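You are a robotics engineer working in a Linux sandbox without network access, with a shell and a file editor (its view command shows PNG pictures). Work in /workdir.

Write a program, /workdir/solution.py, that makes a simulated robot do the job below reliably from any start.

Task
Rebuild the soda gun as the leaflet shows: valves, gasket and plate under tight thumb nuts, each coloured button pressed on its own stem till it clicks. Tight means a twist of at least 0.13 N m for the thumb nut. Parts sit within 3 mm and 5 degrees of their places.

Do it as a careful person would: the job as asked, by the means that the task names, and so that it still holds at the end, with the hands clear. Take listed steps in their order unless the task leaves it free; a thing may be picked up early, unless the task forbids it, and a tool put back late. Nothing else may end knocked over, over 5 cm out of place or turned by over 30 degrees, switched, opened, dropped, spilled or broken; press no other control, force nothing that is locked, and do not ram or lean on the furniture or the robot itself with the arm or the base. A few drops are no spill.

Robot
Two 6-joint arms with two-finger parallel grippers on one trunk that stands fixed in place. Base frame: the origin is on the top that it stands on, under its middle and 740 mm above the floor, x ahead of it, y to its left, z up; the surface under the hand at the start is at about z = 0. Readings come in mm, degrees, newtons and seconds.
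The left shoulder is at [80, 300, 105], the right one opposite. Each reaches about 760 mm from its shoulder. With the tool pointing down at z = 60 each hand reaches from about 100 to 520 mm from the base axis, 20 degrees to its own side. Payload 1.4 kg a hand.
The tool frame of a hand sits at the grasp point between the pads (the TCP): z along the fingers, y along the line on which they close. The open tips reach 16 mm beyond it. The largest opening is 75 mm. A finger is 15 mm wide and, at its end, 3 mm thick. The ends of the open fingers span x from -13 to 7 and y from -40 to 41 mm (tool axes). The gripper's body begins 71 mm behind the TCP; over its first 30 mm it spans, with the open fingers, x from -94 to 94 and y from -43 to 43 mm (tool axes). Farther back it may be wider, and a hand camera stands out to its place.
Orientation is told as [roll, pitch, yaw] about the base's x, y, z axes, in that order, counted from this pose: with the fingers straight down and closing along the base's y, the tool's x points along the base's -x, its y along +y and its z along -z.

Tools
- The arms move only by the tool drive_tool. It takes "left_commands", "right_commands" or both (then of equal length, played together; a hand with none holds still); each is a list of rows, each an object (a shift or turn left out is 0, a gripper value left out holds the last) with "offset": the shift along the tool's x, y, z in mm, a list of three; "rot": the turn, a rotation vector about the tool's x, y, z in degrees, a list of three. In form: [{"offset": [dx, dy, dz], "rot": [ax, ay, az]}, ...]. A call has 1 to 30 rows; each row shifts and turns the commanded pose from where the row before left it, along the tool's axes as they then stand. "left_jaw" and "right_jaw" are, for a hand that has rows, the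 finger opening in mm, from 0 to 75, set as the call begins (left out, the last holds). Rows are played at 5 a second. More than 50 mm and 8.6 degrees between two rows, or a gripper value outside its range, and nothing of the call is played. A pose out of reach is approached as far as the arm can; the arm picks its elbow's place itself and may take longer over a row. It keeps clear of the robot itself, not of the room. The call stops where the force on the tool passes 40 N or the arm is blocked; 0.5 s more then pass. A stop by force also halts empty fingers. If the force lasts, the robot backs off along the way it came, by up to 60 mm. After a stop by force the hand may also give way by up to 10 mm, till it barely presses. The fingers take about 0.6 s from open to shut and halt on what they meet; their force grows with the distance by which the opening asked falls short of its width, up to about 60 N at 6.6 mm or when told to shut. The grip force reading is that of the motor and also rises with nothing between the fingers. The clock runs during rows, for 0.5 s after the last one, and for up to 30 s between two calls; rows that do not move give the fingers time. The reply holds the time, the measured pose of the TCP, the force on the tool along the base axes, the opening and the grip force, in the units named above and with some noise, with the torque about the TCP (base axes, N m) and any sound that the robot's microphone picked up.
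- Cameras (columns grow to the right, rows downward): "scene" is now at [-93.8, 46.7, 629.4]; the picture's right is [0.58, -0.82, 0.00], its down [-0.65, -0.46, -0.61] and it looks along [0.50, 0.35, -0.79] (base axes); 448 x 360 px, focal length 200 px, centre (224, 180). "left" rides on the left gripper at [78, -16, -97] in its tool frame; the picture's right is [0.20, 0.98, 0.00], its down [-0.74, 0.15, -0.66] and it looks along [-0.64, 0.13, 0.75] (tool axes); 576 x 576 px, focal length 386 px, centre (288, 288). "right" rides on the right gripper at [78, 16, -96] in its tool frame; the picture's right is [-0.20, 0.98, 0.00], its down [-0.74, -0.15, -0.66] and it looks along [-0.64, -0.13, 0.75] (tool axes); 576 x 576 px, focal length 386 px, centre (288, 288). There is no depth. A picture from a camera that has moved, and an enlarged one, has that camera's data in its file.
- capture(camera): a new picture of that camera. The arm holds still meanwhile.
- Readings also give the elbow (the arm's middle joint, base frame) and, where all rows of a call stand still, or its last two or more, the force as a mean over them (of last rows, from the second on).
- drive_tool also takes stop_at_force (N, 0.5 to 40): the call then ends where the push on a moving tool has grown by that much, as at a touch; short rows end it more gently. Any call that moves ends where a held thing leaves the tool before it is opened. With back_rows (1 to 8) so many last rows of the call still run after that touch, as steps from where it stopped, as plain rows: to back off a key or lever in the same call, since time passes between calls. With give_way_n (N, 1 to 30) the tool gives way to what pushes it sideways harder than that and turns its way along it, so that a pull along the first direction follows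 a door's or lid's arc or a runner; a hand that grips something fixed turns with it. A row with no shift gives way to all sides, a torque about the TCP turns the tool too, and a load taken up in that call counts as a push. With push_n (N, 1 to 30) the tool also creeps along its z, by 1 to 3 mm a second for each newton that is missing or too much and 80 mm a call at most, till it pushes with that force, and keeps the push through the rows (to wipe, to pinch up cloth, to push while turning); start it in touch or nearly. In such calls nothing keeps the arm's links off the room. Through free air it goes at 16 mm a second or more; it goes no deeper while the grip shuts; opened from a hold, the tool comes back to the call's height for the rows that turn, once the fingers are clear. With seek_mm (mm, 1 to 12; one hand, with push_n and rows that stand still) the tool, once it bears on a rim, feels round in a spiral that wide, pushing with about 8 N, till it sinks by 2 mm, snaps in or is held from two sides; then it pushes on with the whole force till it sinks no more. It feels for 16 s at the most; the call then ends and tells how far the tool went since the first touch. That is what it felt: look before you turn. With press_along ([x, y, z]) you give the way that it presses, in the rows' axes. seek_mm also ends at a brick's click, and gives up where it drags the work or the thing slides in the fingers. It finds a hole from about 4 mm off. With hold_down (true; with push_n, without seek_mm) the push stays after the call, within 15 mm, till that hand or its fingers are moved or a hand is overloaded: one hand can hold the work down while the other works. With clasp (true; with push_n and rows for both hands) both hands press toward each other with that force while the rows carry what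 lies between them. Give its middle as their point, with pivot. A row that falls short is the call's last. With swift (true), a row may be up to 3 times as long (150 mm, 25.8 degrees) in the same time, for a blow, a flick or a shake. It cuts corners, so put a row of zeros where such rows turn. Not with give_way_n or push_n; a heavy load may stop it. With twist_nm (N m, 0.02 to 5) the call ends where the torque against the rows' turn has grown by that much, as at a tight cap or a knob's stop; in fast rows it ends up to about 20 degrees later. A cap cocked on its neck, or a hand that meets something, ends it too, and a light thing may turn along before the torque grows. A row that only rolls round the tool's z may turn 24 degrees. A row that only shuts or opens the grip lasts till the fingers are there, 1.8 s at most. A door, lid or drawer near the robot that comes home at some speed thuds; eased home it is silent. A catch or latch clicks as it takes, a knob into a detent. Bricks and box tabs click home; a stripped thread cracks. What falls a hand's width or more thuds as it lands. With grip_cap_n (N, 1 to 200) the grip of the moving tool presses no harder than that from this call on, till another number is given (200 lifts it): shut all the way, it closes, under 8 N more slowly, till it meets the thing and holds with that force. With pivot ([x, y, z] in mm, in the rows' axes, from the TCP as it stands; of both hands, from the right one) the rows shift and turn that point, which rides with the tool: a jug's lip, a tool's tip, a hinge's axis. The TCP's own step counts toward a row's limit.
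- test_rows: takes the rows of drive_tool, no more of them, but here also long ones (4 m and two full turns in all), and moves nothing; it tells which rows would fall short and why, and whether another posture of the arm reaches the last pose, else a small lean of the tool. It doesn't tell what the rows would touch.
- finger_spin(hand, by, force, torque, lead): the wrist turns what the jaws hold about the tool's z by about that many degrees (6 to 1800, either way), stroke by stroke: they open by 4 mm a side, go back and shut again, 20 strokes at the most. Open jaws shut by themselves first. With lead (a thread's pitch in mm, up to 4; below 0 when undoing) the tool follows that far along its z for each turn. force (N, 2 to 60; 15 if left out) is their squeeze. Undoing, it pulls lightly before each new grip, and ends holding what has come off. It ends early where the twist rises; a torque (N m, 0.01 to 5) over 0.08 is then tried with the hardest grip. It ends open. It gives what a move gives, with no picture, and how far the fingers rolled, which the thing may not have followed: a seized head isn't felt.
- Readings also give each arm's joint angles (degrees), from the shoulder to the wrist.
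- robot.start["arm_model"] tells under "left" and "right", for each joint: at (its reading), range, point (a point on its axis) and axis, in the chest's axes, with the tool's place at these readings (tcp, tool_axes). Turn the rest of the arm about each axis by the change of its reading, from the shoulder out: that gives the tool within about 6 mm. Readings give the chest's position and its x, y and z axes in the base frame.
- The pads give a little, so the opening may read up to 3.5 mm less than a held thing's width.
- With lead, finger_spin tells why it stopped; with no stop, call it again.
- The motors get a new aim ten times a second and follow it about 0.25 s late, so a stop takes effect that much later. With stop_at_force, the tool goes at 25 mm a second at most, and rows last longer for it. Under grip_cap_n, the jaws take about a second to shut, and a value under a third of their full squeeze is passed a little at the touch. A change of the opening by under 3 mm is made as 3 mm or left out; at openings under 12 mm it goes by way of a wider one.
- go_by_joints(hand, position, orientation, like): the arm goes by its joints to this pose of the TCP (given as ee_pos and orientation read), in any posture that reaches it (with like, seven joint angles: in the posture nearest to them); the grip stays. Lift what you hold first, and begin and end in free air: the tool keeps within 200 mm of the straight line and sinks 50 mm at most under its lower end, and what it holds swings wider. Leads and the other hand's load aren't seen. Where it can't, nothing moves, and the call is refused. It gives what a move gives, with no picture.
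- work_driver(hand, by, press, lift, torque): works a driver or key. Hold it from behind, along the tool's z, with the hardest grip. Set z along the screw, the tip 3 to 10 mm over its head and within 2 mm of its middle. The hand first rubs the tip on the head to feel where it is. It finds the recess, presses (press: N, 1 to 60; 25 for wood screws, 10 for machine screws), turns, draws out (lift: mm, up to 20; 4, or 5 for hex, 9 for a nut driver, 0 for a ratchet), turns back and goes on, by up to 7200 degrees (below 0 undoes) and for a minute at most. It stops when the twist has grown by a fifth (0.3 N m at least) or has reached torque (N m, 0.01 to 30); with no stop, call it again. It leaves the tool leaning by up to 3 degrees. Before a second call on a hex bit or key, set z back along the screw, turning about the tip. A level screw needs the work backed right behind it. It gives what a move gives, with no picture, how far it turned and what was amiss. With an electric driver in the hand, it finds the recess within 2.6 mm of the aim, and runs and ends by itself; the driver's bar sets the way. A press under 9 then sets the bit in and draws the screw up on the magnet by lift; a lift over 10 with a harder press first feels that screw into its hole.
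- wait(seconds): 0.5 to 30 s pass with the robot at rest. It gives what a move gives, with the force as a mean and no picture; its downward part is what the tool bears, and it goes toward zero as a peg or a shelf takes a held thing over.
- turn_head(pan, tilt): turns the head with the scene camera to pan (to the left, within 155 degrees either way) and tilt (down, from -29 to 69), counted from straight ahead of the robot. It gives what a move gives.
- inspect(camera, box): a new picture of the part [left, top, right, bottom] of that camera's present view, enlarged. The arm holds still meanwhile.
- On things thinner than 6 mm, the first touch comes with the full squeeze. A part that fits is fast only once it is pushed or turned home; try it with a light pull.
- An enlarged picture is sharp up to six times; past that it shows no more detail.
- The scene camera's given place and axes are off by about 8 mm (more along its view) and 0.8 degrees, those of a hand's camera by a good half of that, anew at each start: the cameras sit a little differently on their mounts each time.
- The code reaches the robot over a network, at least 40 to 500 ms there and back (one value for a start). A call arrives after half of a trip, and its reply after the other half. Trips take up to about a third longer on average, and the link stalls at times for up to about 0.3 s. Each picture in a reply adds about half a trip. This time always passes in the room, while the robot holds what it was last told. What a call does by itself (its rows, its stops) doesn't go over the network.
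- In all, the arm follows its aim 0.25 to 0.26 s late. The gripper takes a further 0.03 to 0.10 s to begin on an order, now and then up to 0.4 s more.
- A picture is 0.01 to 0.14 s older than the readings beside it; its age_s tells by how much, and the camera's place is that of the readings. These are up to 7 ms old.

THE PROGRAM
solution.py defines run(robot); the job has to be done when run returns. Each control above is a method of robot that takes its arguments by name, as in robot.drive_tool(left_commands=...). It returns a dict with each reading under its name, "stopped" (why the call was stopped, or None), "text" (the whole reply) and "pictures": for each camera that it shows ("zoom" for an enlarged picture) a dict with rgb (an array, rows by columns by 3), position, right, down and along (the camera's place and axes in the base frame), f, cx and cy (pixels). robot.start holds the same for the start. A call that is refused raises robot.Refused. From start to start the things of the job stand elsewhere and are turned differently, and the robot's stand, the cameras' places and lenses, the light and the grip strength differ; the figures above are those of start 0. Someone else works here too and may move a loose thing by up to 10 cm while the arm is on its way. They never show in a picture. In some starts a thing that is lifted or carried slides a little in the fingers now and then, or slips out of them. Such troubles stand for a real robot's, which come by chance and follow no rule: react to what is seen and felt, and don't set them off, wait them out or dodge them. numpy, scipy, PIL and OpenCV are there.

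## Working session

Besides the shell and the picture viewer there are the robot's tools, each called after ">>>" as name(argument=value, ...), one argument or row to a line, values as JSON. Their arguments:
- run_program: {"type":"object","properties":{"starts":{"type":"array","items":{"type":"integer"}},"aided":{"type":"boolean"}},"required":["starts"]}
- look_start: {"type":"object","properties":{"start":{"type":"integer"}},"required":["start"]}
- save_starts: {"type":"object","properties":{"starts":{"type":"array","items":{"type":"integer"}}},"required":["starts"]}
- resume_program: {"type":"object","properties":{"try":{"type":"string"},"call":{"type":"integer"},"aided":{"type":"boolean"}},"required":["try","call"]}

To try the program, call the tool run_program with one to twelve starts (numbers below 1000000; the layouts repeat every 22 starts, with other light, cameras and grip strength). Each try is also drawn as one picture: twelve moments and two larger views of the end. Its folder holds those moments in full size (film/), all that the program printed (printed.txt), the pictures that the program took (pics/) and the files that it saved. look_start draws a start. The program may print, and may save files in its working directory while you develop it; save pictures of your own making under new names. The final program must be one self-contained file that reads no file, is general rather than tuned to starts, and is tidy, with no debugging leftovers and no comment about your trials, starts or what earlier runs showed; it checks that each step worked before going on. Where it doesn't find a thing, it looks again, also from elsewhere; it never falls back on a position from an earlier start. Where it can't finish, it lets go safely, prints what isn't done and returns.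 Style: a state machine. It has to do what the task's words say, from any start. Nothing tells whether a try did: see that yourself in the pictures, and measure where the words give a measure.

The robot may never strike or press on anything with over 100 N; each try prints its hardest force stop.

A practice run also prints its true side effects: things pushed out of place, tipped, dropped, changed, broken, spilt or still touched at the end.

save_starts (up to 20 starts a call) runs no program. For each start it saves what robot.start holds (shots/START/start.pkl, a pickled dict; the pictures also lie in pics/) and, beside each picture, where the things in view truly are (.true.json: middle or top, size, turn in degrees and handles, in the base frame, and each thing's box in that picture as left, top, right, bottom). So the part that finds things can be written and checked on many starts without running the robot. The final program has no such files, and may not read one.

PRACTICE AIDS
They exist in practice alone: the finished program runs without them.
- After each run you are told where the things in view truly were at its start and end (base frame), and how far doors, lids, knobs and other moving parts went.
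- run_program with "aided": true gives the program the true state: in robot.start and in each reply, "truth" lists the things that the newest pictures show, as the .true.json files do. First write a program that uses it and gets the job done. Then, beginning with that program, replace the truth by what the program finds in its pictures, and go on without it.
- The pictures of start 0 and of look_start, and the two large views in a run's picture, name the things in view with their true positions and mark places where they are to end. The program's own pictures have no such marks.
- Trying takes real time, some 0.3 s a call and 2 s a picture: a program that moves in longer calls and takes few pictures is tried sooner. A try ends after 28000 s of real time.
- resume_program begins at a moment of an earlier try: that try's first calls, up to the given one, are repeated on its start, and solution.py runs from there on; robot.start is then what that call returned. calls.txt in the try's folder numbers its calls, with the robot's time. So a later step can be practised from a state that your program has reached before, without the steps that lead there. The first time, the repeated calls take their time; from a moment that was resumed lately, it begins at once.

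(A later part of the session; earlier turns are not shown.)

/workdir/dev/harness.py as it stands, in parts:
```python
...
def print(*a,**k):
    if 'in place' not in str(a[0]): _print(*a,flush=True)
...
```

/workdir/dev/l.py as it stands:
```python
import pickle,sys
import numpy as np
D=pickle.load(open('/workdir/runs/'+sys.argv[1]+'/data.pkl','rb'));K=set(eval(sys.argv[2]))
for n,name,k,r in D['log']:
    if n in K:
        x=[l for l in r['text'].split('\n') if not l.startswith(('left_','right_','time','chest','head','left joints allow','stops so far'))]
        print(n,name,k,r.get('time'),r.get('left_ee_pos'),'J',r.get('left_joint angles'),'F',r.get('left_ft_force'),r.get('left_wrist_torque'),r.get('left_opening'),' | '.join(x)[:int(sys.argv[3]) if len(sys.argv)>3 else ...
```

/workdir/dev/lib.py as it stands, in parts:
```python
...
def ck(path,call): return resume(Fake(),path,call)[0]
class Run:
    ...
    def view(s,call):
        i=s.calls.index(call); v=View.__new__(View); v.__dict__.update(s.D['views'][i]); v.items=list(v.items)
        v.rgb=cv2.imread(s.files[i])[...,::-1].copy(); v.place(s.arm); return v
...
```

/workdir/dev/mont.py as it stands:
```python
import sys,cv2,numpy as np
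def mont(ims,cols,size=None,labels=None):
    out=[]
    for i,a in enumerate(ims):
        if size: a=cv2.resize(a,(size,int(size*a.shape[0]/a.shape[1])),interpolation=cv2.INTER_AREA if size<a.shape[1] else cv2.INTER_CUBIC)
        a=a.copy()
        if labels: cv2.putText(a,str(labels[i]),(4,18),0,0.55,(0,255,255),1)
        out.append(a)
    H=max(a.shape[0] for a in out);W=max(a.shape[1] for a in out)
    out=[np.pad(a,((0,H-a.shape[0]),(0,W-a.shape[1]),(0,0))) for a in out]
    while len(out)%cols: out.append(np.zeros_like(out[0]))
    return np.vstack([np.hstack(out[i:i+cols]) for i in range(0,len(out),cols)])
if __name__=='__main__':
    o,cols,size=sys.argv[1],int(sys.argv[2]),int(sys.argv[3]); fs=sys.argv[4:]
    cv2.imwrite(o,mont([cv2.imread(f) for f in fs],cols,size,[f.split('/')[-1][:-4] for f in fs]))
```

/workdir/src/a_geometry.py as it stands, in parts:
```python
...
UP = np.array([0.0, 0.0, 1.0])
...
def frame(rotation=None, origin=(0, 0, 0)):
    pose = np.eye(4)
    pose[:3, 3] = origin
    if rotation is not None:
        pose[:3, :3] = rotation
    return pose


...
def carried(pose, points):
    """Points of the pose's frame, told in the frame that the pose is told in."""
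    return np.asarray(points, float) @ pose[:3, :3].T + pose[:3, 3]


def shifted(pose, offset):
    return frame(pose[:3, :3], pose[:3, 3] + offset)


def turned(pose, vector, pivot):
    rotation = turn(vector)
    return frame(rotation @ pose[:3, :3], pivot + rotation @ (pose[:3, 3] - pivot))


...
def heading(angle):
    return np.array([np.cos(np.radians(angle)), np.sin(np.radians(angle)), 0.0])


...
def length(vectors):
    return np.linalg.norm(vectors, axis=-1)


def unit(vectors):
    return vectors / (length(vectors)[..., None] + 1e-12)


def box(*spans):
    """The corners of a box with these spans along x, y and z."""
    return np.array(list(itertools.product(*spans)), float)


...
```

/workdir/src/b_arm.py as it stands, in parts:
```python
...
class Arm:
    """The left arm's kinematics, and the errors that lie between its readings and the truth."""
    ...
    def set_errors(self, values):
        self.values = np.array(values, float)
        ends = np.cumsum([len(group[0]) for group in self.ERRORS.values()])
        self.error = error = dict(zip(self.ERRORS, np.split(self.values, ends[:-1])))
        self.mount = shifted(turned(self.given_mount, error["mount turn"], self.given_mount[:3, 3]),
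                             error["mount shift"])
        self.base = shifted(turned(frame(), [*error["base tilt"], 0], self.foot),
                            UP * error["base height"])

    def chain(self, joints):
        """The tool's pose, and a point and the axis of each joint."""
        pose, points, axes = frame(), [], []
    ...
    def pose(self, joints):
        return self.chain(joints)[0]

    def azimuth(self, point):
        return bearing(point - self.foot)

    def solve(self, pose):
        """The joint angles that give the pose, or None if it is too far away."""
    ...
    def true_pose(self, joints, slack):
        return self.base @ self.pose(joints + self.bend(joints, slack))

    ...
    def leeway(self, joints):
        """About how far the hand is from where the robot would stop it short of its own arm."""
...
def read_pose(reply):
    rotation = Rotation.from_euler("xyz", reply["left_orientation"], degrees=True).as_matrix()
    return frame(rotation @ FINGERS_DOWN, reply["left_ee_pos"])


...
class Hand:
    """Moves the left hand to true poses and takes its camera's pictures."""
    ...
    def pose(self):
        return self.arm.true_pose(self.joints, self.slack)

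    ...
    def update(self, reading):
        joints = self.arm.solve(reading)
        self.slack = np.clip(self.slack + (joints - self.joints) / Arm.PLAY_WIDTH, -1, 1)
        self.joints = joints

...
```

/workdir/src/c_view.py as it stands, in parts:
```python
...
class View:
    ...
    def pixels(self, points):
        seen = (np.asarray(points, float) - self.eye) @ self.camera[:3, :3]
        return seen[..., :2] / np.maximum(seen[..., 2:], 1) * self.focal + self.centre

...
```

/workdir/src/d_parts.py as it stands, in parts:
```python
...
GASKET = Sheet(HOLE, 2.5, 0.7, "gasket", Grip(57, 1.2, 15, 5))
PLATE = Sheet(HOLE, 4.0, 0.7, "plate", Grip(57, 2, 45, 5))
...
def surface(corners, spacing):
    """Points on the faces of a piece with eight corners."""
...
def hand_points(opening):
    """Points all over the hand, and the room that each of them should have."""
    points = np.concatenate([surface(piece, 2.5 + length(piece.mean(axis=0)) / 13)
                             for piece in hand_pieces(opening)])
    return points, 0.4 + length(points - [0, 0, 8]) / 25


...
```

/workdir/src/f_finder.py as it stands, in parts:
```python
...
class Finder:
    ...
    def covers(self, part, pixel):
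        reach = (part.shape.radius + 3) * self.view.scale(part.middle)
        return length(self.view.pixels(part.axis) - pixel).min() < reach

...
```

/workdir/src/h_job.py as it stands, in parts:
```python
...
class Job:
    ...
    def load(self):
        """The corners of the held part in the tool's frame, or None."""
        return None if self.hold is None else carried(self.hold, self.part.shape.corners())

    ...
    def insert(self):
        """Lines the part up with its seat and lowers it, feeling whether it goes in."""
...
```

```bash
cd /workdir; cat > dev/t13.py <<'E'
import sys; sys.path.insert(0,'/workdir/dev')
from lib import *
np.set_printoptions(precision=2,suppress=True,linewidth=220)
for name in sorted(os.listdir('runs')):
    if not name.startswith(('023','024')): continue
    cks=sorted(int(f[2:-4]) for f in os.listdir('runs/'+name) if f.startswith('ck'))
    if not cks: continue
    job=ck(name,cks[0]); a=job.hand.arm; b=job.bench
    if b.gun.pose is None: continue
    R=Run(name); T={}
    for v in R.D['views'][:40]:
        for t in v['truth']: T.setdefault(t['name'],t)
    def tr(k): return [np.array(t['centre'][:2]) for n,t in T.items() if k in n][0]
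    out=[]
    for p,k in ((b.gun,None),(b.covers[GASKET],'gasket'),(b.covers[PLATE],'plate')):
        t=np.array([360,280.]) if k is None else tr(k)
        az=a.azimuth(np.r_[t,0]); d=p.pose[:2,3]-t
        out+=['az%4.0f r%3.0f dr%6.1f dt%6.1f'%(az,length(t-a.foot[:2]),d@heading(az)[:2],d@heading(az+90)[:2])]
    print(name,' | '.join(out)); print('      off',a.error['offset'],'sag',a.error['sag'][1:5],'tilt',a.error['base tilt'],'h',a.error['base height'],'mount',a.error['mount shift'])
print(list(T))
E
OMP_NUM_THREADS=1 python3 dev/t13.py
```

```text
023_start0 az  -4 r301 dr   3.1 dt   2.3 | az   4 r416 dr   3.5 dt   1.8 | az -27 r445 dr   2.7 dt   4.0
      off [ 0.   -0.02 -0.79 -0.81  0.79  0.44] sag [0.15 0.2  0.17 0.46] tilt [ 0.09 -0.71] h [-4.72] mount [ 1.69 -2.16 -8.76]
023_start1 az  -4 r301 dr -15.0 dt  -4.3 | az   3 r407 dr -15.2 dt  -3.5 | az -29 r471 dr -12.8 dt -11.3
      off [-0.    0.39 -0.77  3.71 -1.45 -2.62] sag [0.14 0.13 0.35 0.5 ] tilt [ 0.05 -0.9 ] h [-7.28] mount [ 6.96  0.95 -2.92]
024_start1 az  -4 r301 dr -15.1 dt  -4.4 | az   3 r407 dr -15.3 dt  -3.6 | az -29 r471 dr -12.9 dt -11.3
      off [ 0.    0.51 -1.02  3.79 -1.48 -2.64] sag [0.12 0.19 0.37 0.53] tilt [ 0.04 -0.98] h [-7.74] mount [ 6.97  0.94 -2.95]
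024_start10 az  -4 r301 dr   8.3 dt  -6.5 | az   6 r417 dr   7.8 dt  -9.2 | az -23 r438 dr   9.0 dt  -5.2
      off [ 0.    0.8  -1.14 -1.99 -2.34  1.17] sag [0.09 0.23 0.08 0.33] tilt [ 0.1  -1.19] h [-3.49] mount [-1.22 -2.71 -0.58]
024_start14 az  -4 r301 dr  12.6 dt  13.3 | az   4 r411 dr  13.9 dt  13.4 | az -27 r476 dr   9.2 dt  21.1
      off [-0.   -0.26 -1.27 -2.53  4.88  0.98] sag [0.14 0.17 0.07 0.37] tilt [-0.34 -0.45] h [-5.96] mount [  3.31  -5.68 -10.12]
024_start2 az  -4 r301 dr  12.9 dt   3.2 | az   1 r420 dr  13.4 dt   2.4 | az -27 r467 dr  11.0 dt   8.9
      off [-0.    0.18 -1.   -2.98  0.96  1.18] sag [0.13 0.18 0.03 0.49] tilt [-0.13 -0.82] h [-4.2] mount [-4.44  3.64  1.18]
024_start3 az  -4 r301 dr -14.3 dt   3.7 | az   4 r414 dr -13.6 dt   7.3 | az -22 r448 dr -13.0 dt   1.3
      off [-0.    0.55 -0.85  3.14  2.23  0.77] sag [0.13 0.24 0.3  0.51] tilt [ 0.   -1.17] h [-7.37] mount [ 0.22 -8.62  0.68]
024_start4 az  -4 r301 dr  -0.8 dt   5.4 | az   5 r417 dr  -0.2 dt   6.8 | az -23 r439 dr  -2.0 dt   6.6
      off [-0.    0.32 -0.77 -0.11  1.72 -1.98] sag [0.13 0.21 0.14 0.26] tilt [-0.07 -0.98] h [-5.12] mount [ 0.13 -9.6  -5.55]
024_start5 az  -4 r301 dr   0.0 dt   4.9 | az   5 r395 dr   0.3 dt   5.7 | az -23 r445 dr  -0.8 dt   6.6
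      off [-0.    0.6   0.   -1.14  1.5  -1.65] sag [0.1  0.19 0.12 0.4 ] tilt [-0.06 -1.17] h [-1.23] mount [-3.82  1.56  3.27]
024_start6 az  -4 r301 dr   0.0 dt   1.3 | az  -2 r430 dr   0.3 dt   0.7 | az -26 r475 dr  -0.4 dt   0.5
      off [-0.    0.32 -0.41 -0.46 -0.17 -2.6 ] sag [0.09 0.16 0.25 0.48] tilt [-0.03 -0.83] h [-2.95] mount [ 4.61  3.82 -3.26]
024_start7 az  -4 r301 dr -18.8 dt  -1.9 | az   5 r420 dr -18.4 dt   0.9 | az -22 r449 dr -17.2 dt  -8.1
      off [-0.    0.56 -1.1   4.66 -0.35  0.2 ] sag [0.14 0.22 0.3  0.53] tilt [-0.03 -0.92] h [-7.95] mount [ 7.48 -0.18 -9.32]
024_start8 az  -4 r301 dr  -8.0 dt   2.1 | az   6 r417 dr  -7.6 dt   3.8 | az -25 r462 dr  -7.6 dt   0.1
      off [-0.    0.21 -0.59  1.5   0.57 -2.37] sag [0.13 0.22 0.19 0.34] tilt [ 0.   -0.86] h [-5.24] mount [-3.02 -3.02 -0.63]
024_start9 az  -4 r301 dr -10.3 dt  -0.5 | az   7 r428 dr -10.1 dt   1.1 | az -22 r459 dr  -9.2 dt  -3.4
      off [ 0.    0.86 -0.92  2.78  0.4   0.43] sag [0.06 0.07 0.3  0.5 ] tilt [ 0.26 -1.  ] h [-6.75] mount [ 5.24 -1.91 -3.18]
['valve spool', 'gun gasket', 'button plate', 'thumb nut', 'green button', 'white button', 'bar torch', 'snuffer lid', 'serving slate', 'brass chimney', 'gasket rest', 'rim seal', 'smoke top', 'plate rest', 'smoker leaflet', 'rocks glass', 'yellow button', 'blue button', 'ice block', 'ice dish', 'brown button', 'red button', 'purple button', 'orange button', 'valve holder', 'soda gun leaflet']
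```

```bash
cd /workdir; cat > dev/t14.py <<'E'
import sys; sys.path.insert(0,'/workdir/dev')
from lib import *
np.set_printoptions(precision=2,suppress=True,linewidth=220)
for name in sorted(os.listdir('runs')):
    if not name.startswith(('023','024')): continue
    cks=sorted(int(f[2:-4]) for f in os.listdir('runs/'+name) if f.startswith('ck'))
    if not cks: continue
    job=ck(name,cks[0]); a=job.hand.arm; b=job.bench
    if b.gun.pose is None: continue
    R=Run(name); st=R.D['start']
    q=a.solve(read_pose(st))
    s=(a.true_pose(q,0)-a.pose(q))[:3,3]
    d=[np.array(r['left_joint angles'])[Arm.JOINTS]-a.solve(read_pose(r)) for n,nm,k,r in R.D['log'][:90] if 'left_ee_pos' in r]
    print(name,'gun',b.gun.pose[:2,3]-[360,280],'s',s,'res',b.gun.pose[:2,3]-[360,280]-s[:2],'foot',a.foot[:2],'dq',np.abs(d).max(0), st['left_ee_pos'])
print(st['arm_model']['left'])
E
OMP_NUM_THREADS=1 python3 dev/t14.py
```

```text
023_start0 gun [3.27 2.1 ] s [ 3.8   1.74 -1.92] res [-0.53  0.36] foot [ 60.  299.9] dq [0.12 0.15 0.19 0.15 0.09 0.14] [396.0, 297.1, 109.9]
023_start1 gun [-15.2  -3.3] s [-14.42  -2.19  -0.95] res [-0.78 -1.11] foot [ 59.9 299.9] dq [0.12 0.11 0.16 0.13 0.09 0.11] [398.1, 296.0, 109.4]
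024_start1 gun [-15.32  -3.37] s [-14.43  -2.24  -0.95] res [-0.9  -1.14] foot [ 59.9 299.9] dq [0.1  0.16 0.22 0.16 0.09 0.15] [398.1, 296.0, 109.4]
024_start10 gun [ 7.88 -7.08] s [ 8.69 -7.92 -1.48] res [-0.81  0.84] foot [ 59.9 300. ] dq [0.1  0.15 0.19 0.12 0.08 0.12] [393.4, 296.6, 110.2]
024_start14 gun [13.43 12.41] s [13.03 14.12 -1.96] res [ 0.4  -1.71] foot [ 59.9 299.9] dq [0.16 0.13 0.25 0.13 0.09 0.16] [396.5, 296.9, 130.4]
024_start2 gun [13.08  2.36] s [13.4   2.03 -2.28] res [-0.32  0.34] foot [ 60. 300.] dq [0.13 0.1  0.13 0.13 0.09 0.13] [396.5, 296.8, 113.2]
024_start3 gun [-13.98   4.65] s [-13.37   5.95  -1.25] res [-0.62 -1.31] foot [ 60. 300.] dq [0.09 0.13 0.11 0.13 0.11 0.13] [398.1, 296.5, 108.9]
024_start4 gun [-0.47  5.49] s [ 0.07  6.64 -1.83] res [-0.54 -1.15] foot [ 59.9 300.1] dq [0.12 0.15 0.15 0.12 0.08 0.14] [396.9, 297.1, 110.0]
024_start5 gun [0.35 4.89] s [-4.19  5.78 -5.1 ] res [ 4.54 -0.89] foot [ 60.  299.9] dq [0.12 0.13 0.27 0.16 0.09 0.14] [187.3, 628.2, 109.3]
024_start6 gun [0.12 1.25] s [ 0.47  3.54 -4.61] res [-0.35 -2.28] foot [ 59.9 300. ] dq [0.14 0.12 0.2  0.16 0.07 0.1 ] [187.8, 628.9, 107.9]
024_start7 gun [-18.86  -0.64] s [-17.92  -0.99  -0.8 ] res [-0.94  0.35] foot [ 59.8 299.9] dq [0.09 0.16 0.26 0.19 0.09 0.13] [397.5, 296.3, 103.0]
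024_start8 gun [-7.88  2.62] s [-7.11  3.52 -1.44] res [-0.77 -0.89] foot [ 60. 300.] dq [0.09 0.09 0.16 0.13 0.09 0.1 ] [397.6, 297.1, 111.5]
024_start9 gun [-10.31   0.17] s [-9.78  0.39 -1.34] res [-0.53 -0.22] foot [ 60.  299.8] dq [0.13 0.17 0.21 0.14 0.09 0.13] [397.7, 296.7, 109.7]
{'at': [0.39, 25.78, 0.0, 76.62, 78.85, 89.76, 0.39], 'range': [[-148.0, 173.0], [-88.0, 118.0], [0.0, 0.0], [2.0, 175.0], [-88.0, 88.0], [2.0, 178.0], [-118.0, 118.0]], 'point': [[60.0, 300.0, -40.9], [80.0, 299.8, 0.0], [80.0, 299.8, 0.0], [194.8, 299.1, 237.8], [447.0, 297.3, 243.8], [484.8, 297.1, 168.9], [444.6, 297.2, 134.5]], 'axis': [[0.0, 0.0, -1.0], [0.0068, 1.0, 0.0], [0.0, 0.0, 0.0], [0.0068, 1.0, 0.0], [0.0068, 1.0, 0.0], [0.9997, -0.0068, -0.0218], [0.0219, 0.0041, 0.9998]], 'slides': [False, False, False, False, False, False, False], 'tcp': [397.7, 296.7, 4.5], 'tool_axes': [[-0.9998, 0.0, 0.0219], [-0.0001, 1.0, -0.0041], [-0.0219, -0.0041, -0.9998]]}
```

```bash
cd /workdir; grep -n '\*\*' -B1 runs/024_start14/trace.txt | cut -c1-700 | head -30; echo; cat runs/024_start14/printed.txt | head -30; echo; cat runs/024_start2/printed.txt; grep -n 'PRESS\|\*\*' runs/024_start2/trace.txt | cut -c1-260 | head -20
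```

```text
2-  gasket [483. 340.  13.] 1.00; plate [501.  97.  14.] 1.00; yellow button [486. 219.   7.] 1.03 col -12/16; valve [319. 165.  18.] 0.93; white button [256.  76.   7.] 0.99 col -17/20; blue button [195. 144.   7.] 0.92 col -13/20; thumb nut [254. 209.  10.] 0.97; brown button [272. 258.   7.] 0.97 col -14/17; valve [281. 312.  18.] 1.02; green button [180. 299.   7.] 0.95 col -9/82; thumb nut [149. 228.  10.] 0.84; orange button [276. 409.   7.] 0.99 col -12/49; purple button [229. 450.   7.] 0.91 col -13/23; valve [119. 364.  18.] 0.82; valve [180. 485.  18.] 0.89; valve [307. 601.  19.] 0.94; valve [521. 542.  19.] 0.89; red button [501. 462.   7.] 1.01 col -12/8; valve [497. 498.  18.] 
3:  CHOOSE:71 APPROACH:71 [grasp y0 p0 r0 a0 o19] AIM:73 [confirm@75 1.35 [281. 313.  18.] [ 0.9  0.2 -0. ] t0] TAKE:75 CARRY:82 GAUGE:84 [gauge@85 0.71 [-0.5 -0.8 -0.9] lean -0.3->-19.2] CARRY:85 GAUGE:87 [gauge@88 0.73 [-1.4 -0.   2.2] lean -19.2->-19.7] INSERT:88 [rim@89 1.11 [-0.5 -0.5  0. ]] ** the valve has not gone in
4:  RECOVER:97 [down [ 0.3  2.  11.4] od 21 F[1.3, -3.1, 8.5]] CARRY:99 GAUGE:101 [gauge@102 0.78 [ 2.2 -3.7  1.7] lean -19.7->-25.4] INSERT:102 [rim@103 1.13 [-0.4 -0.6  0. ]] ** the valve has not gone in
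5:  RECOVER:111 [down [ 1.8 -0.  18.5] od 12 F[1.6, -1.4, 4.8]] CARRY:113 GAUGE:115 [gauge@116 0.75 [-4.5  4.2  2. ] lean -25.4->-20.2] CARRY:116 GAUGE:118 [gauge@119 0.81 [-1.   0.4  2.3] lean -20.2->-20.2] INSERT:119 [rim@120 1.13 [-0.8 -0.3  0. ]] [down [0.8 0.9 5.2] od 16 F[2.8, -1.9, 6.5]] CHECK:134 [seated@135 0.27 NONE] [seated@137 0.17 NONE] [seated@139 0.45 NONE] [seated@141 0.24 NONE] ** the valve is not on its seat
6-  RECOVER:141
7:  CHOOSE:142 APPROACH:142 [grasp y-45 p0 r0 a0 o19] AIM:144 [confirm@146 1.33 [307. 602.  18.] [-0.2  1.1 -0. ] t0] TAKE:146 CARRY:153 GAUGE:155 [gauge@156 0.85 [-0.8 -0.5 -0.5] lean 0.1->0.1] INSERT:156 [rim@157 0.33 [0. 0. 0.]] ** something is in the hand's way
8:  RECOVER:161 [down [-0.1  2.8 25.9] od 17 F[-1.3, 2.7, 7.5]] CARRY:163 GAUGE:165 [gauge@166 0.97 [ 0.3 -0.1 -0.6] lean 0.1->-0.1] INSERT:166 [rim@167 0.51 [0. 0. 0.]] ** something is in the hand's way
9:  RECOVER:171 [down [ 1.5  5.5 20.6] od 5 F[0.8, 4.1, 4.7]] CARRY:173 GAUGE:175 [gauge@176 0.94 [ 0.   0.  -0.1] lean -0.1->0.0] INSERT:176 [rim@177 0.50 [0. 0. 0.]] ** something is in the hand's way
10:  RECOVER:181 [down [ 0.8  5.2 22.6] od 3 F[-1.0, 3.4, 1.0]] CARRY:183 GAUGE:185 [gauge@186 0.93 [-0.1  0.   0.2] lean 0.0->0.0] INSERT:186 [rim@187 0.81 [-0.1  0.1  0. ]] ** something is in the hand's way
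11:  RECOVER:191 [down [ 1.9  5.6 20.9] od -2 F[0.6, 2.6, 0.7]] CARRY:193 GAUGE:195 [gauge@196 0.94 [ 0.1 -0.1 -0.4] lean 0.0->-0.3] INSERT:196 [rim@197 0.82 [-0.1  0.2  0. ]] ** something is in the hand's way
12-  RECOVER:200 [down [ 5.6  3.2 21.3] od 2 F[0.7, 1.4, 1.4]] CARRY:202 GAUGE:204 [gauge@205 0.87 [ 0.4 -0.2 -0.7] lean -0.3->-0.3] INSERT:205 [rim@206 1.13 [-0.   0.4  0. ]] [down [-0.5  0.   1.2] od 12 F[4.5, 0.1, 10.0]] CHECK:219 [seated@220 1.36 [-0.5 -0.2  0.6] t0.3]
13:  CHOOSE:220 APPROACH:220 [grasp y0 p-16 r0 a0 o19] AIM:222 [confirm@224 1.37 [498. 499.  18.] [ 0.5  0.7 -0. ] t0] TAKE:224 CARRY:231 GAUGE:233 [gauge@234 1.21 [ 0.6 -0.5 -0.6] lean 16.1->16.8] INSERT:234 [rim@235 0.73 [ 0.4 -0.2  0. ]] ** the valve has not gone in
14-  RECOVER:240 [down [ 2.4 -0.2 19.7] od 13 F[1.4, 0.0, 8.2]] CARRY:242 GAUGE:244 [gauge@245 1.28 [ 0.3 -0.1 -0.6] lean 16.8->16.7] INSERT:245 [rim@246 1.13 [-0.3 -0.1  0. ]] [down [-0.1 -0.5  0. ] od 12 F[-0.2, 0.9, 9.3]] CHECK:260 [seated@261 1.42 [ 0.4  0.4 -0.1] t0.8]
15:  CHOOSE:261 APPROACH:261 [grasp y-30 p0 r0 a0 o19] AIM:263 [confirm@265 1.34 [319. 164.  19.] [ 0.1 -1.1  0. ] t0] TAKE:265 CARRY:273 GAUGE:275 [gauge@276 0.82 [ 0.1 -0.6 -0.9] lean 0.1->0.2] INSERT:276 [rim@277 0.60 [-0.2 -0.3  0. ]] ** something is in the hand's way
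16:  RECOVER:280 [down [-6.8  1.2 24.7] od 17 F[-2.7, -0.3, 4.6]] CARRY:282 GAUGE:284 [gauge@285 0.83 [ 1.3 -0.2 -2.4] lean 0.2->-0.1] INSERT:285 [rim@286 0.65 [-0.1  0.1  0. ]] ** something is in the hand's way
--
20-  CHOOSE:359 APPROACH:359 [grasp y0 p-24 r0 a0 o19] AIM:361 [confirm@363 1.36 [523. 542.  18.] [ 1.8  0.5 -0. ] t0] TAKE:363 CARRY:371 GAUGE:373 [gauge@374 1.28 [ 1.7 -0.5 -1.1] lean 24.0->24.5] INSERT:374 [rim@375 1.11 [0.3 0.3 0. ]] [down [ 1.   0.2 -0.1] od 11 F[-0.6, -0.4, 8.3]] CHECK:388 [seated@389 1.39 [ 0.6  0.1 -0.3] t0.3]
21:  CHOOSE:389 APPROACH:389 [grasp y45 p16 r0 a0 sl o19] AIM:391 [confirm@393 1.29 [119. 366.  18.] [-0.6  2.2 -0. ] t0] TAKE:393 [!395 left hand out of reach, approached as far as the arm can: row 1 (row 1: the arm would meet the robot's body; s] [!396 left hand out of reach, approached as far as the arm can: row 1 (row 1: the arm would meet the robot's body; s] [!397 left hand out of reach, approached as far as the arm can: row 1 (row 1: the arm would meet the robot's body; s] [!398 left hand out of reach, approached as far as the arm can: row 1 (row 1: the arm would meet the robot's body; s] [!399 left hand out of reach, approached as far as the arm can: row 1 (row 1: the arm would meet 
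22-  RECOVER:412 [!415 left hand out of reach, approached as far as the arm can: row 5 (row 5: the arm would meet the robot's body; s]
23:  CHOOSE:415 APPROACH:415 ** the robot refuses all ways from here
24-  RECOVER:435
25:  CHOOSE:435 APPROACH:435 ** the robot refuses all ways from here
26-  RECOVER:455
27:  CHOOSE:456 APPROACH:456 [grasp y60 p24 r0 a0 o19] AIM:458 [ident@460 [121. 355.  18.] 0.80->1.01 valve t90] [confirm@461 0.32 NONE at [118.9 366.4  18.5]] ** the valve is not where it was
28-  RECOVER:461
29:  CHOOSE:462 APPROACH:462 ** there is no way to take the valve
30-  RECOVER:478
31:  CHOOSE:479 APPROACH:479 ** the robot refuses all ways from here
32-  RECOVER:483
33:  CHOOSE:484 APPROACH:484 ** there is no way to take the valve

Setback: the valve has not gone in.
Setback: the valve has not gone in.
Setback: the valve is not on its seat.
Setback: something is in the hand's way.
Setback: something is in the hand's way.
Setback: something is in the hand's way.
Setback: something is in the hand's way.
Setback: something is in the hand's way.
Setback: the valve has not gone in.
Setback: something is in the hand's way.
Setback: something is in the hand's way.
Setback: the jaws have not caught the part.
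Setback: the robot refuses all ways from here.
Setback: the robot refuses all ways from here.
Setback: the valve is not where it was.
Setback: there is no way to take the valve.
Setback: the robot refuses all ways from here.
Setback: there is no way to take the valve.
Setback: the robot refuses all ways from here.
Setback: there is no way to take the valve.
Setback: the robot refuses all ways from here.
Setback: there is no way to take the valve.
Setback: the robot refuses all ways from here.
Setback: there is no way to take the valve.
Setback: the robot refuses all ways from here.
Not done: valve, valve, gasket, plate, thumb nut, thumb nut, white button, yellow button, green button, brown button, purple button, orange button, blue button, red button.
calls 573 real 793 cpu 63

Setback: something is in the hand's way.
Setback: the jaws have not caught the part.
The soda gun is rebuilt.
calls 805 real 1498 cpu 42
5:  CHOOSE:124 APPROACH:124 [grasp y-30 p0 r0 a0 o19] AIM:126 [confirm@128 1.32 [217. 296.  19.] [-0.   0.1  0. ] t0] TAKE:128 ** something is in the hand's way
13:  CHOOSE:299 APPROACH:299 [grasp y90 p0 r0 a0 o69] AIM:301 [confirm@303 1.36 [494. 312.  13.] [ 0.8 -1.1 -0.4] t0] TAKE:303 ** the jaws have not caught the part
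19:  CHOOSE:576 APPROACH:576 [grasp y0 p0 r0 a0 o27] AIM:578 [confirm@580 0.96 [140. 520.   7.] [0.6 1.1 0.1] t0 col -16/18] TAKE:580 CARRY:587 GAUGE:589 [gauge@590 0.66 [-0.3 -0.3  0.3] lean -0.1->0.1] INSERT:590 [rim@591 0.99 [ 0.6  0.7 -0. ]] PRESS:598 [!59
20:  CHOOSE:603 APPROACH:603 [grasp y0 p0 r0 a0 o27] AIM:605 [confirm@607 1.01 [310. 114.   7.] [-0.1 -0.1  0. ] t0 col -9/18] TAKE:607 CARRY:616 GAUGE:618 [gauge@619 0.78 [-1.  -0.2  0.3] lean 0.1->0.2] INSERT:619 [rim@620 0.87 [ 0.1 -0.5  0. ]] PRESS:627 [!6
21:  CHOOSE:632 APPROACH:632 [grasp y-30 p0 r0 a0 o27] AIM:634 [confirm@636 0.96 [221. 346.   7.] [ 0.5 -0.  -0. ] t0 col -13/56] TAKE:636 CARRY:643 GAUGE:645 [gauge@646 0.77 [-0.6 -0.2  0.6] lean -0.0->0.2] INSERT:646 [rim@647 0.98 [ 0.2 -0.2  0. ]] PRESS:656
22:  CHOOSE:661 APPROACH:661 [grasp y0 p0 r0 a0 o27] AIM:663 [confirm@665 0.91 [228. 411.   7.] [ 0.5  0.2 -0. ] t0 col -3/9] TAKE:665 CARRY:672 GAUGE:674 [gauge@675 0.78 [-1.4 -0.2  0.8] lean 0.2->0.4] INSERT:675 [rim@676 1.04 [ 0.3 -0.6 -0. ]] PRESS:682 [!68
23:  CHOOSE:687 APPROACH:687 [grasp y0 p0 r0 a0 o27] AIM:689 [confirm@691 0.92 [217. 152.   7.] [-0.7 -0.6  0. ] t0 col -11/32] TAKE:691 CARRY:697 GAUGE:699 [gauge@700 0.75 [-0.8 -0.2  0.1] lean 0.0->0.2] INSERT:700 [rim@701 1.00 [ 0.1 -0.5  0. ]] [!710 heard:
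24:  CHOOSE:714 APPROACH:714 [grasp y45 p16 r0 a0 sl o27] AIM:717 [confirm@719 0.95 [144. 264.   7.] [-1.1  0.2  0.1] t0 col -10/32] TAKE:719 CARRY:726 GAUGE:728 [gauge@729 0.73 [-0.3 -0.2 -0.5] lean -15.9->-15.5] INSERT:729 [rim@730 0.92 [ 0.1 -0.1  0. ]] PRE
25:  CHOOSE:743 APPROACH:743 [grasp y30 p0 r0 a0 o27] AIM:745 [confirm@747 0.92 [382.  41.   7.] [-0.1  0.6  0. ] t0 col -10/34] TAKE:747 CARRY:756 GAUGE:758 [gauge@759 0.74 [-0.  -0.2  0.7] lean -0.2->0.1] INSERT:759 [rim@760 1.01 [-0.3 -0.5 -0. ]] PRESS:771 
26:  CHOOSE:776 APPROACH:776 [grasp y30 p0 r0 a0 o27] AIM:778 [confirm@780 1.00 [265.  87.   7.] [-0.7 -0.1 -0. ] t0 col -12/17] TAKE:780 CARRY:787 GAUGE:789 [gauge@790 0.73 [-1.2 -0.1  0.4] lean -0.0->0.1] INSERT:790 [rim@791 0.90 [ 0.2 -0.6 -0. ]] PRESS:799 
```

```bash
cd /workdir; python3 - <<'E'
import re
p='src/b_arm.py'; s=open(p).read()
s=s.replace('''        self.base = shifted(turned(frame(), [*error["base tilt"], 0], self.foot),
                            UP * error["base height"])
''','''        self.base = shifted(turned(frame(), [*error["base tilt"], 0], self.foot),
                            UP * error["base height"])
        # The pictures leave open where the whole scene lies: the TCP's first reading settles it.
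        self.base[:2, 3] += (self.tool - self.true_pose(self.home, 0))[:2, 3]
''')
open(p,'w').write(s)
E
cat > dev/t15.py <<'E'
import sys; sys.path.insert(0,'/workdir/dev')
from lib import *
np.set_printoptions(precision=1,suppress=True,linewidth=220)
def gaps(arm,joints,opening):
    pose,points,axes=arm.chain(joints)
    skin=carried(pose,hand_points(round(opening))[0]); own=hand_points(round(opening))[0]; out=[]
    for start,end,radius in ((points[1],points[2],33),(points[1]-45*axes[1],points[1]+45*axes[1],35),(arm.foot,arm.foot+70*UP,33)):
        ax=unit(end-start); t=(skin-start)@ax; r=length(skin-start-np.outer(t,ax))-radius
        e=np.maximum(-t,t-length(end-start)); d=np.where((r>0)&(e>0),np.hypot(r,e),np.maximum(r,e))
        out.append('%5.1f %s'%(d.min(),own[d.argmin()].round()))
    return ' '.join(out)
for name,K in (('024_start14',range(391,400)),('024_start2',range(126,135)),('024_start2',range(717,725))):
    D=pickle.load(open('/workdir/runs/'+name+'/data.pkl','rb'))
    class R: start=D['start']
    h=Hand(R); h.arm.set_errors(D['values'])
    for n,nm,k,r in D['log']:
        if 'left_ee_pos' in r and n>min(K)-3 and n<=max(K):
            h.update(read_pose(r))
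            if n in K: print(n,h.pose[:3,3],'F',r['left_ft_force'],'lee %.1f'%h.arm.leeway(h.joints),'| read',gaps(h.arm,h.joints,r['left_opening']),'| real',gaps(h.arm,h.arm.solve(h.pose),r['left_opening']),'CUT'*('out of reach' in r['text']))
E
OMP_NUM_THREADS=1 python3 dev/t15.py
```

```text
391 [104.6 366.8  76.8] F [1.4, -0.2, 1.4] lee 15.0 | read  22.6 [ 112.   12. -108.]  16.5 [ 8. 15. -2.]  44.2 [ 6. 12. 14.] | real   6.1 [ 96.  10. -83.]  14.3 [  8.  19. -19.]  32.5 [ 7. 13.  9.] 
394 [105.  363.   65.1] F [-1.1, 8.6, 21.5] lee 12.0 | read  21.3 [ 112.   12. -108.]  15.6 [  8.  19. -19.]  39.7 [ 7. 14.  9.] | real   4.6 [ 84.  10. -83.]  11.6 [  8.  24. -35.]  29.4 [ 7. 14.  9.] 
395 [105.4 363.   64.1] F [-1.3, 10.8, 28.5] lee 12.4 | read  21.5 [ 112.   12. -108.]  15.8 [  8.  20. -22.]  40.0 [ 7. 14.  9.] | real   4.8 [ 84.  10. -83.]  11.7 [  8.  26. -38.]  29.7 [ 7. 14.  9.] CUT
396 [105.4 363.   64.1] F [-1.5, 10.0, 28.4] lee 12.4 | read  21.7 [ 112.   12. -108.]  15.9 [  8.  20. -22.]  40.0 [ 7. 14.  9.] | real   4.9 [ 84.  10. -83.]  11.7 [  8.  26. -38.]  29.7 [ 7. 14.  9.] CUT
397 [105.4 363.   64.1] F [-2.3, 10.3, 28.4] lee 12.4 | read  21.7 [ 112.   12. -108.]  15.9 [  8.  20. -22.]  40.0 [ 7. 14.  9.] | real   4.9 [ 84.  10. -83.]  11.7 [  8.  26. -38.]  29.7 [ 7. 14.  9.] CUT
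398 [105.5 362.9  64. ] F [-0.4, 10.4, 29.6] lee 12.3 | read  21.5 [ 112.   12. -108.]  15.7 [  8.  20. -22.]  39.9 [ 7. 14.  9.] | real   4.8 [ 84.  10. -83.]  11.5 [  8.  26. -38.]  29.6 [ 7. 14.  9.] CUT
399 [105.5 362.9  64. ] F [-0.8, 10.7, 29.2] lee 12.3 | read  21.5 [ 112.   12. -108.]  15.7 [  8.  20. -22.]  39.9 [ 7. 14.  9.] | real   4.8 [ 84.  10. -83.]  11.5 [  8.  26. -38.]  29.6 [ 7. 14.  9.] CUT
126 [206.2 291.5  85.3] F [0.9, 1.2, -0.1] lee 23.9 | read  12.6 [ 112.  -42. -108.]  43.6 [ 96. -40. -83.] 100.6 [  7. -14.   9.] | real   5.3 [ 112.  -42. -108.]  32.1 [ 96. -40. -83.]  99.1 [ 96. -40. -83.] 
129 [202.2 292.6  50. ] F [3.3, -1.1, 3.3] lee 12.4 | read   2.5 [ 112.  -42. -108.]   9.2 [ 96. -40. -83.]  74.3 [ 96. -40. -83.] | real  -6.4 [ 112.  -42. -108.]  -2.3 [ 96. -40. -83.]  63.3 [ 96. -40. -83.] 
130 [204.2 293.2  48.3] F [1.0, -0.7, -0.1] lee 13.6 | read   3.6 [ 112.  -42. -108.]   8.7 [ 96. -40. -83.]  73.0 [ 96. -40. -83.] | real  -5.2 [ 112.  -42. -108.]  -2.6 [ 96. -40. -83.]  61.9 [ 96. -40. -83.] 
131 [205.9 294.4  40. ] F [1.0, -1.3, 1.1] lee 13.1 | read   3.7 [ 112.  -42. -108.]   2.2 [ 96. -40. -83.]  64.6 [ 96. -40. -83.] | real  -5.1 [ 112.  -42. -108.]  -8.5 [ 96. -40. -83.]  53.3 [ 96. -40. -83.] 
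132 [205.9 295.3  39.1] F [0.7, -0.2, 2.1] lee 13.1 | read   3.7 [ 112.  -42. -108.]   2.1 [ 96. -40. -83.]  64.3 [ 96. -40. -83.] | real  -5.0 [ 112.  -42. -108.]  -8.5 [ 96. -40. -83.]  52.9 [ 96. -40. -83.] 
133 [205.9 295.3  39.1] F [3.4, -0.4, 2.7] lee 13.1 | read   3.7 [ 112.  -42. -108.]   2.1 [ 96. -40. -83.]  64.3 [ 96. -40. -83.] | real  -5.0 [ 112.  -42. -108.]  -8.5 [ 96. -40. -83.]  52.9 [ 96. -40. -83.] 
134 [205.8 295.3  39.1] F [2.4, 0.0, 2.8] lee 13.2 | read   3.8 [ 112.  -42. -108.]   2.0 [ 96. -40. -83.]  64.3 [ 96. -40. -83.] | real  -5.0 [ 112.  -42. -108.]  -8.6 [ 96. -40. -83.]  52.9 [ 96. -40. -83.] 
717 [146.3 264.   62.2] F [1.0, -0.3, 0.6] lee 16.2 | read  22.0 [ 96.  10. -83.]  24.1 [  8.  24. -22.]  41.6 [ 7. 18.  9.] | real  22.2 [ 84.  10. -83.]  22.6 [  8.  30. -38.]  41.8 [ 7. 18.  9.] 
720 [134.5 264.6  27.2] F [0.0, -0.2, -0.1] lee 4.4 | read  12.0 [ 72.  10. -83.]   0.8 [ 72.  10. -83.]  29.6 [ 7. 18.  9.] | real  11.8 [ 72.  10. -83.]  -3.3 [ 72.  10. -91.]  30.7 [ 7. 18.  9.] 
721 [134.2 264.2  26.8] F [-0.9, 0.6, 0.2] lee 4.1 | read  12.4 [ 72.  10. -83.]   1.1 [ 72.  10. -83.]  29.3 [ 7. 18.  9.] | real  12.1 [ 72.  10. -83.]  -3.1 [ 72.  10. -91.]  30.4 [ 7. 18.  9.] 
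722 [135.3 263.5  27.3] F [-0.5, 2.2, -1.5] lee 5.3 | read  14.0 [ 72.  10. -83.]   2.1 [ 72.  10. -83.]  30.4 [ 7. 18.  9.] | real  13.5 [ 72.  10. -83.]  -2.0 [ 72.  10. -91.]  31.7 [ 7. 18.  9.] 
723 [134.1 262.4  20.7] F [0.5, 0.8, 1.2] lee 4.7 | read  12.7 [ 72.  10. -83.]  -3.2 [ 72.  10. -83.]  29.8 [ 7. 18.  9.] | real  12.8 [ 72.  10. -83.]  -1.7 [ 72.  10. -91.]  31.1 [ 7. 18.  9.] 
724 [132.1 262.1  18.2] F [0.8, 1.0, 1.1] lee 3.0 | read  12.1 [ 72.  10. -83.]  -3.0 [ 72.  10. -83.]  27.9 [ 7. 18.  9.] | real  12.2 [  72.   12. -108.]  -2.4 [  72.   10. -100.]  29.3 [ 7. 18.  9.] 
```

```bash
cd /workdir; cat dev/t12.py; cat > dev/t16.py <<'E'
import sys; sys.path.insert(0,'/workdir/dev')
from lib import *
def cyl(a,b,r):
    ax=unit(b-a); u=unit(np.cross(ax,[0.3,0.5,0.8])); w=np.cross(ax,u)
    ring=np.array([r*(np.cos(t)*u+np.sin(t)*w) for t in np.linspace(0,6.283,120)])
    return np.r_[a+ring,b+ring]
ims=[];labs=[]
for a in sys.argv[1:]:
    name,calls=a.split(':'); R=Run(name)
    for c in map(int,calls.split(',')):
        v=R.view(c); arm=R.arm; q=arm.solve(v.tool); _,P,A=arm.chain(q); print(c,v.joints.round(),q.round(),v.tool[:3,3].round())
        im=np.clip((v.rgb[...,::-1]/255.)**0.6*255,0,255).astype(np.uint8).copy()
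        for pts,col in ((cyl(P[1]-45*A[1],P[1]+45*A[1],35),(0,255,0)),(cyl(arm.foot+10*UP,arm.foot+62*UP,33),(0,0,255)),(arm.foot+surface(box((-36,36),(-100,100),(9.9,10)),4)[::1],(255,0,0))):
            for p in v.pixels(pts): cv2.circle(im,np.clip(p,-1e4,1e4).round().astype(int).tolist(),0,col,-1)
        ims.append(im); labs.append('%s %d'%(name,c))
cv2.imwrite('out/a.png',mont(ims,3,None,labs))
E
OMP_NUM_THREADS=1 python3 -c "
import sys; sys.path.insert(0,'/workdir/dev')
from lib import *
R=Run('024_start14'); print([(v['call'],v['tool'][:3,3].round().tolist()) for v in R.D['views'] if v['focal']<500 and length((v['tool'][:3,3]-R.arm.foot)[:2])<175])
R=Run('024_start2'); print([(v['call'],v['tool'][:3,3].round().tolist()) for v in R.D['views'] if v['focal']<500 and length((v['tool'][:3,3]-R.arm.foot)[:2])<175])
"; python3 dev/l.py 024_start14 'range(390,397)' 400
```

```text
from data import *
import collections
R=pickle.load(open('out/r.pkl','rb'));B={p:bench(p)[1] for p in {r[0] for r in R}};S=collections.defaultdict(list);E={}
for p,k,n,at,lv,tilt,sunk in R:
    if (p,k) not in E: E={(p,k):Edges(B[p][k])}
    e=E[p,k];f=lambda sh,tl,ys,reach: max(e.search(sh.above(sunk) if sunk else sh,sh.resting(at,lv,tl,y),reach)[1]*sh.clarity for y in ys)
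    if n=='false':
        for sh in(SPOOL,BUTTON): S['false '+sh.name].append(f(sh,0,[0],9))
        if len(S['false valve'])%8==0: S['false lying'].append(f(SPOOL,90,range(0,360,10),9))
    else:
        sh=NUT if 'nut' in n else BUTTON if 'but' in n else SPOOL
        S[n].append(f(sh,tilt,range(0,360,10) if tilt else [0],2.5))
        if n=='valve': S['valve as button'].append(f(BUTTON,0,[0],9))
        if n=='button': S['button as valve'].append(f(SPOOL,0,[0],9));S['button as nut'].append(f(NUT,0,[0],9))
for n in sorted(S): print('%18s'%n,len(S[n]),np.percentile(S[n],[2,10,50,90,98,100]))
[(14, [182.0, 195.0, 137.0]), (17, [212.0, 299.0, 135.0]), (19, [209.0, 299.0, 135.0]), (21, [211.0, 300.0, 137.0]), (24, [173.0, 411.0, 134.0]), (392, [117.0, 381.0, 77.0]), (459, [121.0, 372.0, 85.0])]
[(13, [182.0, 197.0, 135.0]), (15, [211.0, 298.0, 136.0]), (17, [208.0, 300.0, 134.0]), (20, [212.0, 300.0, 136.0]), (22, [174.0, 413.0, 135.0]), (127, [220.0, 293.0, 85.0]), (227, [181.0, 336.0, 80.0]), (279, [216.0, 293.0, 78.0]), (635, [221.0, 343.0, 66.0]), (718, [160.0, 266.0, 62.0])]
390 test_rows {'left_commands': 20} None None J None F None None None every row is in reach
391 drive_tool {'left_commands': 20, 'left_jaw': 19} 568.6 [126.7, 363.4, 88.3] J [-71.6, -14.8, 0.0, 133.1, 80.7, 79.9, 19.2] F [1.4, -0.2, 1.4] [0.01, -0.02, 0.05] 18.4 
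392 capture {'camera': 'left'} None None J None F None None None taken
393 inspect {'camera': 'left', 'box': [219, 116, 369, 266]} None None J None F None None None 3.84 times; it has an f, cx and cy of its own
394 drive_tool {'left_commands': 5} 571.1 [126.6, 358.8, 76.1] J [-70.0, -16.6, 0.0, 136.2, 77.5, 80.4, 20.0] F [-1.1, 8.6, 21.5] [0.29, 0.26, -0.15] 18.7 
395 drive_tool {'left_commands': 2} 572.1 [127.0, 358.8, 75.1] J [-69.9, -16.8, 0.0, 136.5, 77.2, 80.3, 20.1] F [-1.3, 10.8, 28.5] [0.41, 0.38, -0.2] 18.7 left hand out of reach, approached as far as the arm can: row 1 (row 1: the arm would meet the robot's body; short by 11.0 mm and 1.0 degrees)
396 drive_tool {'left_commands': 2} 573.0 [127.0, 358.8, 75.1] J [-69.9, -16.8, 0.0, 136.5, 77.2, 80.4, 20.1] F [-1.5, 10.0, 28.4] [0.43, 0.39, -0.19] 18.7 left hand out of reach, approached as far as the arm can: row 1 (row 1: the arm would meet the robot's body; short by 16.0 mm and 2.0 degrees)
```

```bash
cd /workdir; OMP_NUM_THREADS=1 python3 dev/t16.py 024_start14:19,392,459 024_start2:17,635,718
```

```text
19 [  0. -17. 116.  81.  90.   0.] [  4. -21. 119.  78.  95.   5.] [211. 299. 135.]
392 [-72. -15. 133.  81.  80.  19.] [-75. -18. 136.  78.  86.  17.] [104. 367.  77.]
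459 [-81. -13. 133.  85.  74.  24.] [-85. -16. 136.  82.  80.  21.] [108. 358.  85.]
17 [  0. -17. 116.  81.  90.  -0.] [  1. -21. 119.  78.  91.   1.] [210. 299. 134.]
635 [ -9. -13. 129.  67.  90. -23.] [ -9. -16. 132.  64.  90. -22.] [207. 341.  66.]
718 [  1. -12. 135.  76.  83.  21.] [  1. -16. 138.  73.  84.  23.] [146. 263.  62.]
```

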